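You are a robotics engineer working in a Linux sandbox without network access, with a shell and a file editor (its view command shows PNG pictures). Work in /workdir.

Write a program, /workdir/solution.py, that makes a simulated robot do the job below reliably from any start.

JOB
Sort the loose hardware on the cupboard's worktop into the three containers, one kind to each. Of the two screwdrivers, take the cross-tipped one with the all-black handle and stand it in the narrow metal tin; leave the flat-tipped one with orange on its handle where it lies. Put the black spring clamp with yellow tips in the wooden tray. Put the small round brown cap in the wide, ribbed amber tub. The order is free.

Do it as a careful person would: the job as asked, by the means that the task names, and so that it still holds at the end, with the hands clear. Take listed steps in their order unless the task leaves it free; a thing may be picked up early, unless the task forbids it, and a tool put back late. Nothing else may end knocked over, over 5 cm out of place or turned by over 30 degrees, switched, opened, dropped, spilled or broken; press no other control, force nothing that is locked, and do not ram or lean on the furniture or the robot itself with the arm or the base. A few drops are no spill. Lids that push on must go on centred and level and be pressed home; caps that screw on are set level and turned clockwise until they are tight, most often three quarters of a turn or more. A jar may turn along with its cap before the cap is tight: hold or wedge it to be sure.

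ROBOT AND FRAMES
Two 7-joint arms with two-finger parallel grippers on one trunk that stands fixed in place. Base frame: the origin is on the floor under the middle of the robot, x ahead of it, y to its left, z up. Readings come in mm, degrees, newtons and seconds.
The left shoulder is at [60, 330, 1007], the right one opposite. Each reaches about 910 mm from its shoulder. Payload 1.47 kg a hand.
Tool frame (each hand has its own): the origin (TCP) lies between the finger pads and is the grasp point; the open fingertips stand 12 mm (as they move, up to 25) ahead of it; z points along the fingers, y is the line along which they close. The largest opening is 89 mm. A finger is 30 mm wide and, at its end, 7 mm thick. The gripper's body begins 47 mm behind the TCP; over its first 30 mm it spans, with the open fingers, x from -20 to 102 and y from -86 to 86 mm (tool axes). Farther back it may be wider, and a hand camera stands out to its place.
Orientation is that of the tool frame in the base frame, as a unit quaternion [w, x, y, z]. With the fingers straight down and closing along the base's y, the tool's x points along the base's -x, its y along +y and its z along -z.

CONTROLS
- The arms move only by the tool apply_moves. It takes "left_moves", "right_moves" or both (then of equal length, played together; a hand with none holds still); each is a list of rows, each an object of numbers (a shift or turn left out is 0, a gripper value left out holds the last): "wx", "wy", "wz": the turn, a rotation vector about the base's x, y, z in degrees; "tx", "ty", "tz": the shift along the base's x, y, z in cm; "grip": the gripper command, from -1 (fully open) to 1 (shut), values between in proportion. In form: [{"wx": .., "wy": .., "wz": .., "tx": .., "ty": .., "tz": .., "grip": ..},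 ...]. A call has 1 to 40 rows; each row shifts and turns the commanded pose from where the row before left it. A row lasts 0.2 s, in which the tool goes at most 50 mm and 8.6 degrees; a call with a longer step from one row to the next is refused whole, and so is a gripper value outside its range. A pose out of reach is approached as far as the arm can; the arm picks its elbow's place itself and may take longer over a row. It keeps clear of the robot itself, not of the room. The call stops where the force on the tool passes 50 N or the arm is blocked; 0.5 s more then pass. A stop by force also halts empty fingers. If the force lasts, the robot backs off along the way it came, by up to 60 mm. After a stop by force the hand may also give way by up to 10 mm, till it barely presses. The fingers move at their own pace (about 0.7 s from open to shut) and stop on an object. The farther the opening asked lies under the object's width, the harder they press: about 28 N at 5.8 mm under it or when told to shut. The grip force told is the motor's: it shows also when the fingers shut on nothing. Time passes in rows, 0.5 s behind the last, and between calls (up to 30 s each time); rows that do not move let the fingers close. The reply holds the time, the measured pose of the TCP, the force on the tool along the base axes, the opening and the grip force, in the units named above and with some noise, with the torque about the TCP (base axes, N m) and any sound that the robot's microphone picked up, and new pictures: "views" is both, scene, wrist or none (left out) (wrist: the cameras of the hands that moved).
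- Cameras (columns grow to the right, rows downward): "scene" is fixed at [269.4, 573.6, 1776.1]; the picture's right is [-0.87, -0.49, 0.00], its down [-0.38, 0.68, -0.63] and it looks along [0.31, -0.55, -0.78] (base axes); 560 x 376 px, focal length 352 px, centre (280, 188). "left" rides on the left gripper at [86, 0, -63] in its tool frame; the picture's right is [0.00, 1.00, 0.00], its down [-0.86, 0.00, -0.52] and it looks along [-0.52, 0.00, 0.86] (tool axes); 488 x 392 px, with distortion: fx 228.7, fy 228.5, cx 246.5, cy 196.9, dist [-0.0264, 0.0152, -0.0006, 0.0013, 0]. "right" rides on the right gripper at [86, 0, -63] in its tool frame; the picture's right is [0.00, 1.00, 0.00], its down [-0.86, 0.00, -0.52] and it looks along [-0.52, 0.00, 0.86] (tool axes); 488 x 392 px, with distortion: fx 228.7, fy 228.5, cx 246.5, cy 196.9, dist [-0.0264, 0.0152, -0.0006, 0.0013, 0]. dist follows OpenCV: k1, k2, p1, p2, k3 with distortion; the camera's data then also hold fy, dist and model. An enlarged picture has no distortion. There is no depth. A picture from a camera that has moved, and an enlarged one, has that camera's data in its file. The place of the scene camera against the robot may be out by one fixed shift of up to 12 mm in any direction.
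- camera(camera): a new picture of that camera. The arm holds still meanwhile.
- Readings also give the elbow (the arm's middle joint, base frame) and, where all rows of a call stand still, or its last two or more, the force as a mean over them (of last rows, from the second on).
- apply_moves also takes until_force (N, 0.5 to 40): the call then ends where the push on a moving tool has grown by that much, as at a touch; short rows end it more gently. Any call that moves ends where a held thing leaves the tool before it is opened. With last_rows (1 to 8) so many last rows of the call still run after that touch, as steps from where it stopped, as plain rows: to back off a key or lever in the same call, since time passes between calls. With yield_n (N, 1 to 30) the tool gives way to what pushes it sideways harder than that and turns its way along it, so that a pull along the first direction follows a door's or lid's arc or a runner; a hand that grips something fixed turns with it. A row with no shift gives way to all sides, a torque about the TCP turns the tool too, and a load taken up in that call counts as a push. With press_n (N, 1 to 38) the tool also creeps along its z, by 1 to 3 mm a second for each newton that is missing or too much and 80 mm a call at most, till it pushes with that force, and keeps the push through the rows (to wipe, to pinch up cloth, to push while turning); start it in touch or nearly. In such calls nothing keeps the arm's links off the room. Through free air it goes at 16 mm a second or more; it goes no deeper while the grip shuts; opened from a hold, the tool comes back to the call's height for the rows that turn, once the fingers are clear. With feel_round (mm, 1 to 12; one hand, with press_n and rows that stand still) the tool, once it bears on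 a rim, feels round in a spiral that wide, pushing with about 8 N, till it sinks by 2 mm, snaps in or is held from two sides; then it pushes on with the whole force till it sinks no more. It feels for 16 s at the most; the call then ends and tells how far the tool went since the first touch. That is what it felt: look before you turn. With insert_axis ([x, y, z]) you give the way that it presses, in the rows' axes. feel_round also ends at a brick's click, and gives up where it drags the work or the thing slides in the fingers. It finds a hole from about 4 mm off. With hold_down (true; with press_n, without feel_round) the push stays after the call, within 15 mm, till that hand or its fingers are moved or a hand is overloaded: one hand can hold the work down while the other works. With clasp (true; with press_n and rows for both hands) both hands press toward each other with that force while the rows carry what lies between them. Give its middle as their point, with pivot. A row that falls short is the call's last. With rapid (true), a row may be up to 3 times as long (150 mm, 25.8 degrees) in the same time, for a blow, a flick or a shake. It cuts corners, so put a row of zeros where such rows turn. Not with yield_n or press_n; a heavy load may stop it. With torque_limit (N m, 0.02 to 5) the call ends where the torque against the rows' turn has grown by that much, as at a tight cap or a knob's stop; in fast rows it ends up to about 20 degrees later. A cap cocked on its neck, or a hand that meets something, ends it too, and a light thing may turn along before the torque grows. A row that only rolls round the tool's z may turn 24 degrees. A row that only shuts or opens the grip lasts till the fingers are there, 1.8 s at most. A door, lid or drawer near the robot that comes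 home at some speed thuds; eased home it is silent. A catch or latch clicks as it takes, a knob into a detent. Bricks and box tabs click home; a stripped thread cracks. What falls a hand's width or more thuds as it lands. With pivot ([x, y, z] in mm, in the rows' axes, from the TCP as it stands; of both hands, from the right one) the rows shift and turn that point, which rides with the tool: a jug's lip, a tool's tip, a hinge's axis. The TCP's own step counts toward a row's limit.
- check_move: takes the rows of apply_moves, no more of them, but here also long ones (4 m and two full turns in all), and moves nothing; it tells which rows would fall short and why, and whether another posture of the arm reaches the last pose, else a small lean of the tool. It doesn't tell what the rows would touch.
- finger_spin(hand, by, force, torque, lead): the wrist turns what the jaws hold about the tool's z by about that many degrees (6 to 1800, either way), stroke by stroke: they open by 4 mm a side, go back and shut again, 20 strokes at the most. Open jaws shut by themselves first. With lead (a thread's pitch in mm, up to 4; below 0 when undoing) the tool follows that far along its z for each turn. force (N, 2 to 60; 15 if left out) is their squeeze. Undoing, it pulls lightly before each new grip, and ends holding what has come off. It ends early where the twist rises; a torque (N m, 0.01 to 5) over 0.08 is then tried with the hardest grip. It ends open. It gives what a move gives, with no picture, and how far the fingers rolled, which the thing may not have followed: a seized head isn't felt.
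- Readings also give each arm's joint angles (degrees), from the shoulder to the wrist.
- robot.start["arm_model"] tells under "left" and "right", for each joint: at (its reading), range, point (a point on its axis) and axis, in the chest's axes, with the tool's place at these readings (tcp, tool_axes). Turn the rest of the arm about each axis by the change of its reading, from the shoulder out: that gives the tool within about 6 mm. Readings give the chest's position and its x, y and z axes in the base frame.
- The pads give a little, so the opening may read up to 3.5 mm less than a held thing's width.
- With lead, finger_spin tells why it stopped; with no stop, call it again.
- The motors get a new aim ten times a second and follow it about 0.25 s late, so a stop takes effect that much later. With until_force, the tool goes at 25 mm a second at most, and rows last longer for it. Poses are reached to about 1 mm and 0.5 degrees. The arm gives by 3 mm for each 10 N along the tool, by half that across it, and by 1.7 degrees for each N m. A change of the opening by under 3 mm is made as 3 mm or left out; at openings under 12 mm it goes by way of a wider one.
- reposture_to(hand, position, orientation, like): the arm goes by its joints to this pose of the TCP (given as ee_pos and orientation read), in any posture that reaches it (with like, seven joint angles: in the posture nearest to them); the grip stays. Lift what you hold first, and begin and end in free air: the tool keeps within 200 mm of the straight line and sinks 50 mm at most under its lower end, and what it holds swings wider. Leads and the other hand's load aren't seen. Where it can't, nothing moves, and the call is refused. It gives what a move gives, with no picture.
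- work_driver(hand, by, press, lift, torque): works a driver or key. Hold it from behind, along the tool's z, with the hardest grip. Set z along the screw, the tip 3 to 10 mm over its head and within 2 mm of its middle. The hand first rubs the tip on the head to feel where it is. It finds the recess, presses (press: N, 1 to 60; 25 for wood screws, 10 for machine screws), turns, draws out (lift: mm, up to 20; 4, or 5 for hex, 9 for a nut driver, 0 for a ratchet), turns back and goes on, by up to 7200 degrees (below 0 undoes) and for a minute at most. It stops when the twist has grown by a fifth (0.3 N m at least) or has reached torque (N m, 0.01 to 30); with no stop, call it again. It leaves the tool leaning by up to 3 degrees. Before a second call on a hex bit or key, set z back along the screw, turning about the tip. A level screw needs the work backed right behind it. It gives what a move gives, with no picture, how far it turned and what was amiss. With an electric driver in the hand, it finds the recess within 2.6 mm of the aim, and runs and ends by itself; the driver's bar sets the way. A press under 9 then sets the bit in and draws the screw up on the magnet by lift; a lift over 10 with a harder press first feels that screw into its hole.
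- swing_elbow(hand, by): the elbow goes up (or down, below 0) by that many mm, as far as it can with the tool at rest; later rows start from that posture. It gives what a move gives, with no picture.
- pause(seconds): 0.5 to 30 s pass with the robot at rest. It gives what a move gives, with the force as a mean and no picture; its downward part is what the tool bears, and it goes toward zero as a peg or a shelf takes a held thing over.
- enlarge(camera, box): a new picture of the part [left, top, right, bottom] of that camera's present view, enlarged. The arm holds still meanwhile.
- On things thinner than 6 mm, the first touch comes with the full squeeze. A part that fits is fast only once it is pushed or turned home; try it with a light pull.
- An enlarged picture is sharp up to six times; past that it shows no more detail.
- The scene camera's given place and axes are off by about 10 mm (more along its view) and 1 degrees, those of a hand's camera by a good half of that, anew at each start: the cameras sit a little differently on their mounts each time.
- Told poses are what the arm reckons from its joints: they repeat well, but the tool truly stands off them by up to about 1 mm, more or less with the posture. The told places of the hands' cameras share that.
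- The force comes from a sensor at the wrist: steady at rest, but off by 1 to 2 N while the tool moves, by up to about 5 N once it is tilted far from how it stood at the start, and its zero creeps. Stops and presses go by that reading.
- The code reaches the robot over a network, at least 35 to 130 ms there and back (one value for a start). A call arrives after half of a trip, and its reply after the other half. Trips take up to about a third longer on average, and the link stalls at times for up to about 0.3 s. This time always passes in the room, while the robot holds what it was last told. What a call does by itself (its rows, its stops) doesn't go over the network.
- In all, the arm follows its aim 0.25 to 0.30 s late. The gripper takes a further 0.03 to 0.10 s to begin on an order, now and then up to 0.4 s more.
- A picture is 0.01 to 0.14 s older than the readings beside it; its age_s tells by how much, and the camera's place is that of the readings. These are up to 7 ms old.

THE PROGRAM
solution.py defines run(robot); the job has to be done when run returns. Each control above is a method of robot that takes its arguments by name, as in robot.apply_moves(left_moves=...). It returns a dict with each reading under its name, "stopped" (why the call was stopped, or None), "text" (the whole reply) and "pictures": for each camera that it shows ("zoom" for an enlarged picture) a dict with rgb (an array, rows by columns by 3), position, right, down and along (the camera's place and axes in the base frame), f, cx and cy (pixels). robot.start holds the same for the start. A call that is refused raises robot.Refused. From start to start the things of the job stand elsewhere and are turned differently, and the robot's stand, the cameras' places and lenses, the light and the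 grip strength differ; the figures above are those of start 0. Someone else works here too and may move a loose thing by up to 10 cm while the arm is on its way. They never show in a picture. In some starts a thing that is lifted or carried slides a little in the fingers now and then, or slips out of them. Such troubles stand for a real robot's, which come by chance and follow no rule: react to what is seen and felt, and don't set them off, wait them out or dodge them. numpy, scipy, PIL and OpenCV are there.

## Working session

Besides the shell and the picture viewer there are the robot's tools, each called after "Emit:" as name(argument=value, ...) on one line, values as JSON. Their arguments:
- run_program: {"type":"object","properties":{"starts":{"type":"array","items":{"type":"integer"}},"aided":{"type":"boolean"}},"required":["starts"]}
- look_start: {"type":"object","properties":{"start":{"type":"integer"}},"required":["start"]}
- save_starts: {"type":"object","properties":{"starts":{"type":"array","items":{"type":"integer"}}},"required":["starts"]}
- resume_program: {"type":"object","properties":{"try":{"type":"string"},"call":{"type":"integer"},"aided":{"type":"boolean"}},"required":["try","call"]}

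Start 0 reads:
t: 0.0
left_ee_pos: [365.3, 140.8, 1163.3]
left_orientation: [0.0, 0.0, 1.0, 0.0]
left_force: [0.0, 0.0, 0.0]
left_ft_torque: [0.0, 0.0, 0.0]
left_width: 88.9
left_finger_force: 0.0
left_joint angles: [65.9, -22.6, -25.0, 104.2, -9.4, 96.5, -138.4]
left_elbow: [52.1, 402.1, 1296.2]
right_ee_pos: [344.2, -186.9, 1228.2]
right_orientation: [0.0, 0.0, 1.0, 0.0]
right_force: [0.0, 0.0, 0.0]
right_ft_torque: [0.0, 0.0, 0.0]
right_width: 88.9
right_finger_force: 0.1
right_joint angles: [65.7, -25.6, -24.6, 94.2, -11.0, 109.0, -140.4]
right_elbow: [46.1, -414.9, 1291.9]
chest position: [-0.2, -0.2, 1006.9]
chest axes: [[1.0, 0.0004, 0.0], [-0.0004, 1.0, 0.0], [0.0, 0.0, 1.0]]
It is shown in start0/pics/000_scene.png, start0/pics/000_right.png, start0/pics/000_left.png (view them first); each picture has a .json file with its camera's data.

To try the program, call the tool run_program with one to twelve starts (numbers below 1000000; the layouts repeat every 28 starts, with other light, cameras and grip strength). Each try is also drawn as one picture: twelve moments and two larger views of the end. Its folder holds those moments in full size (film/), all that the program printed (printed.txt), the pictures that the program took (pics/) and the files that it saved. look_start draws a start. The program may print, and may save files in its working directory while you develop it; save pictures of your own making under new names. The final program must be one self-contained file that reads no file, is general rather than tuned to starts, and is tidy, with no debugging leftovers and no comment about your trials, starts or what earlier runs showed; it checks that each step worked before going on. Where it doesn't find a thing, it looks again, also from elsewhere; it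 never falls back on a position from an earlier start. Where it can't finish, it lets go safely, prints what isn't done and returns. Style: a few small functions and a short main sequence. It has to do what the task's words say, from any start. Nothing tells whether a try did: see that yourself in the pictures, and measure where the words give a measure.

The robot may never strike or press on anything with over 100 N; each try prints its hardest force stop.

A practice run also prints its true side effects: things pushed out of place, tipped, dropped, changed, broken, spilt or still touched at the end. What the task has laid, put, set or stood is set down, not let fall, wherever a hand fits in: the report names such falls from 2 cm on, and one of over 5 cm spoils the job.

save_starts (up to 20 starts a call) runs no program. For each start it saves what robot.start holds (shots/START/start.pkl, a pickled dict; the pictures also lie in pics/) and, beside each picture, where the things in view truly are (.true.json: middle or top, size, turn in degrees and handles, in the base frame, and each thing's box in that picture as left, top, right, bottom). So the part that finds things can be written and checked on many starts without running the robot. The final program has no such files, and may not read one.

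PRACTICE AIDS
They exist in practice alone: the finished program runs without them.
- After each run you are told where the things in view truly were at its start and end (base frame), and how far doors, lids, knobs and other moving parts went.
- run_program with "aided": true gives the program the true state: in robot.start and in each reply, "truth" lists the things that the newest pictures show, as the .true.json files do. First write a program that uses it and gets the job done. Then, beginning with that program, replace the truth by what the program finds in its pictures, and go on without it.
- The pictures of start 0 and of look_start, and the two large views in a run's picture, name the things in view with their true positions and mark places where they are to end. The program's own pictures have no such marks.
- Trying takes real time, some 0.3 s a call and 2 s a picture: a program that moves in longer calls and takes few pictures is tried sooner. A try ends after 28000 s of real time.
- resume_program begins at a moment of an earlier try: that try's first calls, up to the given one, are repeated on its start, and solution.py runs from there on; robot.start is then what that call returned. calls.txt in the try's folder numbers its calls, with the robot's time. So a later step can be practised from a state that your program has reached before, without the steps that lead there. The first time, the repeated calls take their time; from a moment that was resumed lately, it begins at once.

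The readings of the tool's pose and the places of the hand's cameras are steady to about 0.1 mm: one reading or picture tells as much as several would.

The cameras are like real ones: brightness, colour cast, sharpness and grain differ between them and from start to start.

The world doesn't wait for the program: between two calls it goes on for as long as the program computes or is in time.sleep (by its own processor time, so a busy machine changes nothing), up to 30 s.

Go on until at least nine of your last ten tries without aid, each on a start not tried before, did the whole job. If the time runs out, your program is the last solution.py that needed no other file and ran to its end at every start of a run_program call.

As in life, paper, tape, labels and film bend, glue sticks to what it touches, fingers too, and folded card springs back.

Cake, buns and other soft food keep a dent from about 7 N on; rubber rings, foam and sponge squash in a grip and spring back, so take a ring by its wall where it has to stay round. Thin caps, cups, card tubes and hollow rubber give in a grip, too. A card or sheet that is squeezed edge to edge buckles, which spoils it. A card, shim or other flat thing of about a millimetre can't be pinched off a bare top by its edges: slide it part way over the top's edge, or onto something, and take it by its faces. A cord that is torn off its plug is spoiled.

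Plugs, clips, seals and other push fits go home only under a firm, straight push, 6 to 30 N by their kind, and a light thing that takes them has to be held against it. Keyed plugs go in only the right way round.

```bash
cd /workdir; ls -laR . | head -50; cat start0/pics/*.json; nproc; python3 -c "import cv2, scipy, numpy; print(cv2.__version__, scipy.__version__, numpy.__version__)"; pip list 2>/dev/null
```

```text
.:
total 16
drwxr-xr-x  4 agent agent 4096 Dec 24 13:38 .
drwxr-xr-x 22 root  root  4096 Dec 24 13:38 ..
drwxr-xr-x  2 agent agent 4096 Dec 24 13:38 pics
drwxr-xr-x  3 agent agent 4096 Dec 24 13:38 start0

./pics:
total 8
drwxr-xr-x 2 agent agent 4096 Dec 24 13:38 .
drwxr-xr-x 4 agent agent 4096 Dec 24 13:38 ..

./start0:
total 12
drwxr-xr-x 3 agent agent 4096 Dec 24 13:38 .
drwxr-xr-x 4 agent agent 4096 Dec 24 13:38 ..
drwxr-xr-x 2 agent agent 4096 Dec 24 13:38 pics

./start0/pics:
total 768
drwxr-xr-x 2 agent agent   4096 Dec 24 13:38 .
drwxr-xr-x 3 agent agent   4096 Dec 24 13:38 ..
-rw-r--r-- 1 agent agent    274 Jan  1  1970 000_left.json
-rw-r--r-- 1 agent agent 238542 Jan  1  1970 000_left.png
-rw-r--r-- 1 agent agent    274 Jan  1  1970 000_right.json
-rw-r--r-- 1 agent agent 224371 Jan  1  1970 000_right.png
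-rw-r--r-- 1 agent agent    196 Jan  1  1970 000_scene.json
-rw-r--r-- 1 agent agent 295341 Jan  1  1970 000_scene.png
{"position": [278.6, 139.2, 1226.1], "right": [-0.0004, 1.0, -0.0005], "down": [0.8562, 0.0006, 0.5168], "along": [0.5168, -0.0002, -0.8562], "f": 228.7, "cx": 246.5, "cy": 196.9, "fy": 228.5, "dist": [-0.0264, 0.0152, -0.0006, 0.0013, 0], "model": "radial", "age_s": 0.095}{"position": [258.3, -187.3, 1289.8], "right": [-0.0001, 1.0, -0.001], "down": [0.8558, 0.0006, 0.5175], "along": [0.5175, -0.0008, -0.8558], "f": 228.7, "cx": 246.5, "cy": 196.9, "fy": 228.5, "dist": [-0.0264, 0.0152, -0.0006, 0.0013, 0], "model": "radial", "age_s": 0.095}{"position": [269.4, 573.6, 1776.1], "right": [-0.8732, -0.4875, 0.0], "down": [-0.3785, 0.678, -0.6301], "along": [0.3071, -0.5501, -0.7766], "f": 352.1, "cx": 280.0, "cy": 188.0, "age_s": 0.106}2
4.12.0 1.16.1 2.3.5
```

View /workdir/start0/pics/000_scene.png

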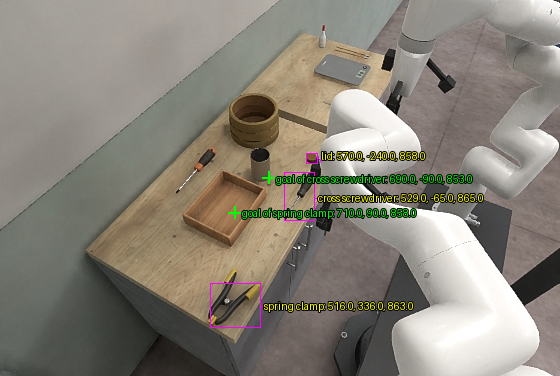

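View /workdir/start0/pics/000_right.png

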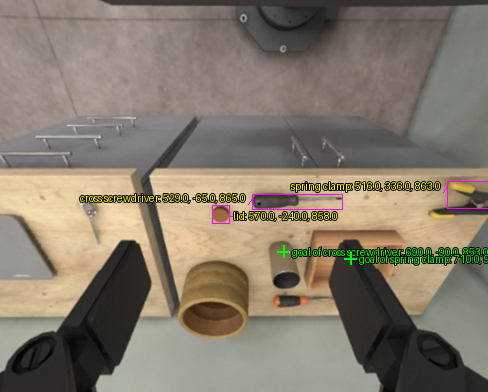

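View /workdir/start0/pics/000_left.png

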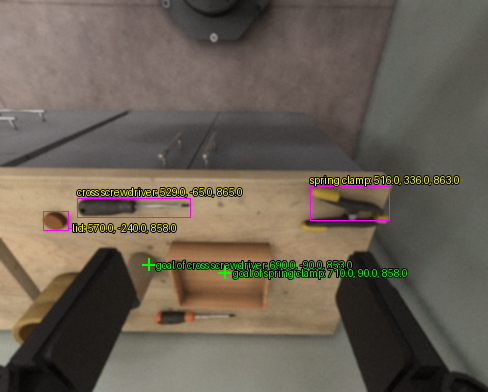

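Emit:
save_starts(starts=[0,1,2,3,4,5,6,7,8,9,10,11,12,13,14,15,16,17,18,19])

```text
shots/0: start.pkl, pics/000_scene.true.json, pics/000_right.true.json, pics/000_left.true.json
shots/1: start.pkl, pics/000_scene.true.json, pics/000_right.true.json, pics/000_left.true.json
shots/2: start.pkl, pics/000_scene.true.json, pics/000_right.true.json, pics/000_left.true.json
shots/3: start.pkl, pics/000_scene.true.json, pics/000_right.true.json, pics/000_left.true.json
shots/4: start.pkl, pics/000_scene.true.json, pics/000_right.true.json, pics/000_left.true.json
shots/5: start.pkl, pics/000_scene.true.json, pics/000_right.true.json, pics/000_left.true.json
shots/6: start.pkl, pics/000_scene.true.json, pics/000_right.true.json, pics/000_left.true.json
shots/7: start.pkl, pics/000_scene.true.json, pics/000_right.true.json, pics/000_left.true.json
shots/8: start.pkl, pics/000_scene.true.json, pics/000_right.true.json, pics/000_left.true.json
shots/9: start.pkl, pics/000_scene.true.json, pics/000_right.true.json, pics/000_left.true.json
shots/10: start.pkl, pics/000_scene.true.json, pics/000_right.true.json, pics/000_left.true.json
shots/11: start.pkl, pics/000_scene.true.json, pics/000_right.true.json, pics/000_left.true.json
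shots/12: start.pkl, pics/000_scene.true.json, pics/000_right.true.json, pics/000_left.true.json
shots/13: start.pkl, pics/000_scene.true.json, pics/000_right.true.json, pics/000_left.true.json
shots/14: start.pkl, pics/000_scene.true.json, pics/000_right.true.json, pics/000_left.true.json
shots/15: start.pkl, pics/000_scene.true.json, pics/000_right.true.json, pics/000_left.true.json
shots/16: start.pkl, pics/000_scene.true.json, pics/000_right.true.json, pics/000_left.true.json
shots/17: start.pkl, pics/000_scene.true.json, pics/000_right.true.json, pics/000_left.true.json
shots/18: start.pkl, pics/000_scene.true.json, pics/000_right.true.json, pics/000_left.true.json
shots/19: start.pkl, pics/000_scene.true.json, pics/000_right.true.json, pics/000_left.true.json
```

```bash
cd /workdir; ls shots/0 shots/0/pics; cat shots/0/pics/*.true.json; python3 -c "
import pickle
s=pickle.load(open('shots/0/start.pkl','rb'))
for k,v in s.items():
    if k=='pictures':
        for c,p in v.items(): print(c,{a:(b if a!='rgb' else b.shape) for a,b in p.items()})
    else: print(k,repr(v))
"
```

```text
shots/0:
pics
start.pkl

shots/0/pics:
000_left.json
000_left.png
000_left.true.json
000_right.json
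000_right.png
000_right.true.json
000_scene.json
000_scene.png
000_scene.true.json
{"time_s": 0.0, "things": [{"name": "cross screwdriver", "centre": [529.0, -65.0, 865.0], "size": [204.0, 34.0, 31.0], "yaw": 90.0, "tilt": 0, "foot_top_z": [850.0, 881.0], "handles": [[530.0, -121.0, 865.0]], "box": [77, 198, 190, 217]}, {"name": "swab tin", "top": [690.0, -90.0, 853.0], "size": [40.0, 40.0], "yaw": 90.0}, {"name": "spring clamp", "centre": [516.0, 336.0, 863.0], "size": [152.0, 43.0, 23.0], "yaw": 85.0, "tilt": 2, "foot_top_z": [850.0, 876.0], "handles": [[534.0, 297.0, 862.0]], "box": [310, 186, 389, 220]}, {"name": "wooden tray", "top": [710.0, 90.0, 858.0], "size": [190.0, 150.0], "yaw": 88.0}, {"name": "lid", "centre": [570.0, -240.0, 858.0], "size": [38.0, 38.0, 16.0], "yaw": 90.0, "tilt": 0, "foot_top_z": [850.0, 866.0], "box": [43, 211, 68, 230]}]}{"time_s": 0.0, "things": [{"name": "cross screwdriver", "centre": [529.0, -65.0, 865.0], "size": [204.0, 34.0, 31.0], "yaw": 90.0, "tilt": 0, "foot_top_z": [850.0, 881.0], "handles": [[530.0, -121.0, 865.0]], "box": [252, 194, 342, 209]}, {"name": "swab tin", "top": [690.0, -90.0, 853.0], "size": [40.0, 40.0], "yaw": 90.0}, {"name": "spring clamp", "centre": [516.0, 336.0, 863.0], "size": [152.0, 43.0, 23.0], "yaw": 85.0, "tilt": 2, "foot_top_z": [850.0, 876.0], "handles": [[534.0, 297.0, 862.0]], "box": [447, 181, 497, 208]}, {"name": "wooden tray", "top": [710.0, 90.0, 858.0], "size": [190.0, 150.0], "yaw": 88.0}, {"name": "lid", "centre": [570.0, -240.0, 858.0], "size": [38.0, 38.0, 16.0], "yaw": 90.0, "tilt": 0, "foot_top_z": [850.0, 866.0], "box": [212, 205, 229, 223]}]}{"time_s": 0.0, "things": [{"name": "cross screwdriver", "centre": [529.0, -65.0, 865.0], "size": [204.0, 34.0, 31.0], "yaw": 90.0, "tilt": 0, "foot_top_z":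 [850.0, 881.0], "handles": [[530.0, -121.0, 865.0]], "box": [284, 172, 314, 220]}, {"name": "swab tin", "top": [690.0, -90.0, 853.0], "size": [40.0, 40.0], "yaw": 90.0}, {"name": "spring clamp", "centre": [516.0, 336.0, 863.0], "size": [152.0, 43.0, 23.0], "yaw": 85.0, "tilt": 2, "foot_top_z": [850.0, 876.0], "handles": [[534.0, 297.0, 862.0]], "box": [210, 283, 260, 327]}, {"name": "wooden tray", "top": [710.0, 90.0, 858.0], "size": [190.0, 150.0], "yaw": 88.0}, {"name": "lid", "centre": [570.0, -240.0, 858.0], "size": [38.0, 38.0, 16.0], "yaw": 90.0, "tilt": 0, "foot_top_z": [850.0, 866.0], "box": [306, 153, 317, 163]}]}stopped None
text 't: 0.0\nleft_ee_pos: [365.3, 140.8, 1163.3]\nleft_orientation: [0.0, 0.0, 1.0, 0.0]\nleft_force: [0.0, 0.0, 0.0]\nleft_ft_torque: [0.0, 0.0, 0.0]\nleft_width: 88.9\nleft_finger_force: 0.0\nleft_joint angles: [65.9, -22.6, -25.0, 104.2, -9.4, 96.5, -138.4]\nleft_elbow: [52.1, 402.1, 1296.2]\nright_ee_pos: [344.2, -186.9, 1228.2]\nright_orientation: [0.0, 0.0, 1.0, 0.0]\nright_force: [0.0, 0.0, 0.0]\nright_ft_torque: [0.0, 0.0, 0.0]\nright_width: 88.9\nright_finger_force: 0.1\nright_joint angles: [65.7, -25.6, -24.6, 94.2, -11.0, 109.0, -140.4]\nright_elbow: [46.1, -414.9, 1291.9]\nchest position: [-0.2, -0.2, 1006.9]\nchest axes: [[1.0, 0.0004, 0.0], [-0.0004, 1.0, 0.0], [0.0, 0.0, 1.0]]'
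t 0.0
left_ee_pos [365.3, 140.8, 1163.3]
left_orientation [0.0, 0.0, 1.0, 0.0]
left_force [0.0, 0.0, 0.0]
left_ft_torque [0.0, 0.0, 0.0]
left_width 88.9
left_finger_force 0.0
left_joint angles [65.9, -22.6, -25.0, 104.2, -9.4, 96.5, -138.4]
left_elbow [52.1, 402.1, 1296.2]
right_ee_pos [344.2, -186.9, 1228.2]
right_orientation [0.0, 0.0, 1.0, 0.0]
right_force [0.0, 0.0, 0.0]
right_ft_torque [0.0, 0.0, 0.0]
right_width 88.9
right_finger_force 0.1
right_joint angles [65.7, -25.6, -24.6, 94.2, -11.0, 109.0, -140.4]
right_elbow [46.1, -414.9, 1291.9]
chest position [-0.2, -0.2, 1006.9]
chest axes [[1.0, 0.0004, 0.0], [-0.0004, 1.0, 0.0], [0.0, 0.0, 1.0]]
scene {'position': array([ 269.4,  573.6, 1776.1]), 'right': array([-0.8732, -0.4875,  0.    ]), 'down': array([-0.3785,  0.678 , -0.6301]), 'along': array([ 0.3071, -0.5501, -0.7766]), 'f': 352.1, 'cx': 280.0, 'cy': 188.0, 'age_s': 0.106, 'rgb': (376, 560, 3)}
right {'position': array([ 258.3, -187.3, 1289.8]), 'right': array([-1.e-04,  1.e+00, -1.e-03]), 'down': array([8.558e-01, 6.000e-04, 5.175e-01]), 'along': array([ 5.175e-01, -8.000e-04, -8.558e-01]), 'f': 228.7, 'cx': 246.5, 'cy': 196.9, 'fy': 228.5, 'dist': array([-0.0264,  0.0152, -0.0006,  0.0013,  0.    ]), 'model': 'radial', 'age_s': 0.095, 'rgb': (392, 488, 3)}
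left {'position': array([ 278.6,  139.2, 1226.1]), 'right': array([-4.e-04,  1.e+00, -5.e-04]), 'down': array([8.562e-01, 6.000e-04, 5.168e-01]), 'along': array([ 5.168e-01, -2.000e-04, -8.562e-01]), 'f': 228.7, 'cx': 246.5, 'cy': 196.9, 'fy': 228.5, 'dist': array([-0.0264,  0.0152, -0.0006,  0.0013,  0.    ]), 'model': 'radial', 'age_s': 0.095, 'rgb': (392, 488, 3)}
arm_model {'left': {'at': [65.93, -22.62, -24.99, 104.17, -9.39, 96.46, -138.41], 'range': [[-175.0, 175.0], [-116.0, 118.0], [-175.0, 175.0], [-3.0, 181.0], [-175.0, 175.0], [-95.0, 178.0], [-175.0, 175.0]], 'point': [[60.0, 330.0, 0.0], [60.0, 330.0, 0.0], [14.0, 432.9, 270.5], [52.2, 401.8, 288.8], [308.8, 191.1, 403.1], [308.8, 191.1, 403.1], [365.6, 140.7, 306.1]], 'axis': [[0.0, 0.0, -1.0], [0.913, 0.4079, 0.0], [0.1569, -0.3512, -0.9231], [0.6684, 0.7258, -0.1625], [-0.7433, 0.6595, -0.112], [0.6637, 0.748, -0.0004], [0.0006, 0.0, 1.0]], 'slides': [False, False, False, False, False, False, False], 'tcp': [365.5, 140.7, 156.3], 'tool_axes': [[-1.0, -0.0002, 0.0006], [-0.0002, 1.0, 0.0], [-0.0006, 0.0, -1.0]]}, 'right': {'at': [65.67, -25.55, -24.63, 94.22, -10.98, 108.97, -140.39], 'range': [[-175.0, 175.0], [-116.0, 118.0], [-175.0, 175.0], [-3.0, 181.0], [-175.0, 175.0], [-95.0, 178.0], [-175.0, 175.0]], 'point': [[60.0, -330.0, 0.0], [60.0, -330.0, 0.0], [7.9, -445.2, 264.3], [45.6, -414.9, 284.9], [285.6, -235.6, 468.1], [285.6, -235.6, 468.1], [344.1, -187.2, 371.1]], 'axis': [[0.0, 0.0, 1.0], [-0.9112, 0.412, 0.0], [-0.1777, -0.3931, 0.9022], [-0.6734, 0.7171, 0.1798], [0.7288, 0.6029, 0.3247], [-0.6373, 0.7706, -0.0004], [-0.0001, -0.0006, -1.0]], 'slides': [False, False, False, False, False, False, False], 'tcp': [344.1, -187.3, 221.3], 'tool_axes': [[-1.0, 0.0003, 0.0001], [0.0003, 1.0, -0.0006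], [-0.0001, -0.0006, -1.0]]}}
```

Emit:
save_starts(starts=[20,21,22,23,24,25,26,27,28,29,30,31,32,33,34,35,36,37,38,39])

```text
shots/20: start.pkl, pics/000_scene.true.json, pics/000_right.true.json, pics/000_left.true.json
shots/21: start.pkl, pics/000_scene.true.json, pics/000_right.true.json, pics/000_left.true.json
shots/22: start.pkl, pics/000_scene.true.json, pics/000_right.true.json, pics/000_left.true.json
shots/23: start.pkl, pics/000_scene.true.json, pics/000_right.true.json, pics/000_left.true.json
shots/24: start.pkl, pics/000_scene.true.json, pics/000_right.true.json, pics/000_left.true.json
shots/25: start.pkl, pics/000_scene.true.json, pics/000_right.true.json, pics/000_left.true.json
shots/26: start.pkl, pics/000_scene.true.json, pics/000_right.true.json, pics/000_left.true.json
shots/27: start.pkl, pics/000_scene.true.json, pics/000_right.true.json, pics/000_left.true.json
shots/28: start.pkl, pics/000_scene.true.json, pics/000_right.true.json, pics/000_left.true.json
shots/29: start.pkl, pics/000_scene.true.json, pics/000_right.true.json, pics/000_left.true.json
shots/30: start.pkl, pics/000_scene.true.json, pics/000_right.true.json, pics/000_left.true.json
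shots/31: start.pkl, pics/000_scene.true.json, pics/000_right.true.json, pics/000_left.true.json
shots/32: start.pkl, pics/000_scene.true.json, pics/000_right.true.json, pics/000_left.true.json
shots/33: start.pkl, pics/000_scene.true.json, pics/000_right.true.json, pics/000_left.true.json
shots/34: start.pkl, pics/000_scene.true.json, pics/000_right.true.json, pics/000_left.true.json
shots/35: start.pkl, pics/000_scene.true.json, pics/000_right.true.json, pics/000_left.true.json
shots/36: start.pkl, pics/000_scene.true.json, pics/000_right.true.json, pics/000_left.true.json
shots/37: start.pkl, pics/000_scene.true.json, pics/000_right.true.json, pics/000_left.true.json
shots/38: start.pkl, pics/000_scene.true.json, pics/000_right.true.json, pics/000_left.true.json
shots/39: start.pkl, pics/000_scene.true.json, pics/000_right.true.json, pics/000_left.true.json
```

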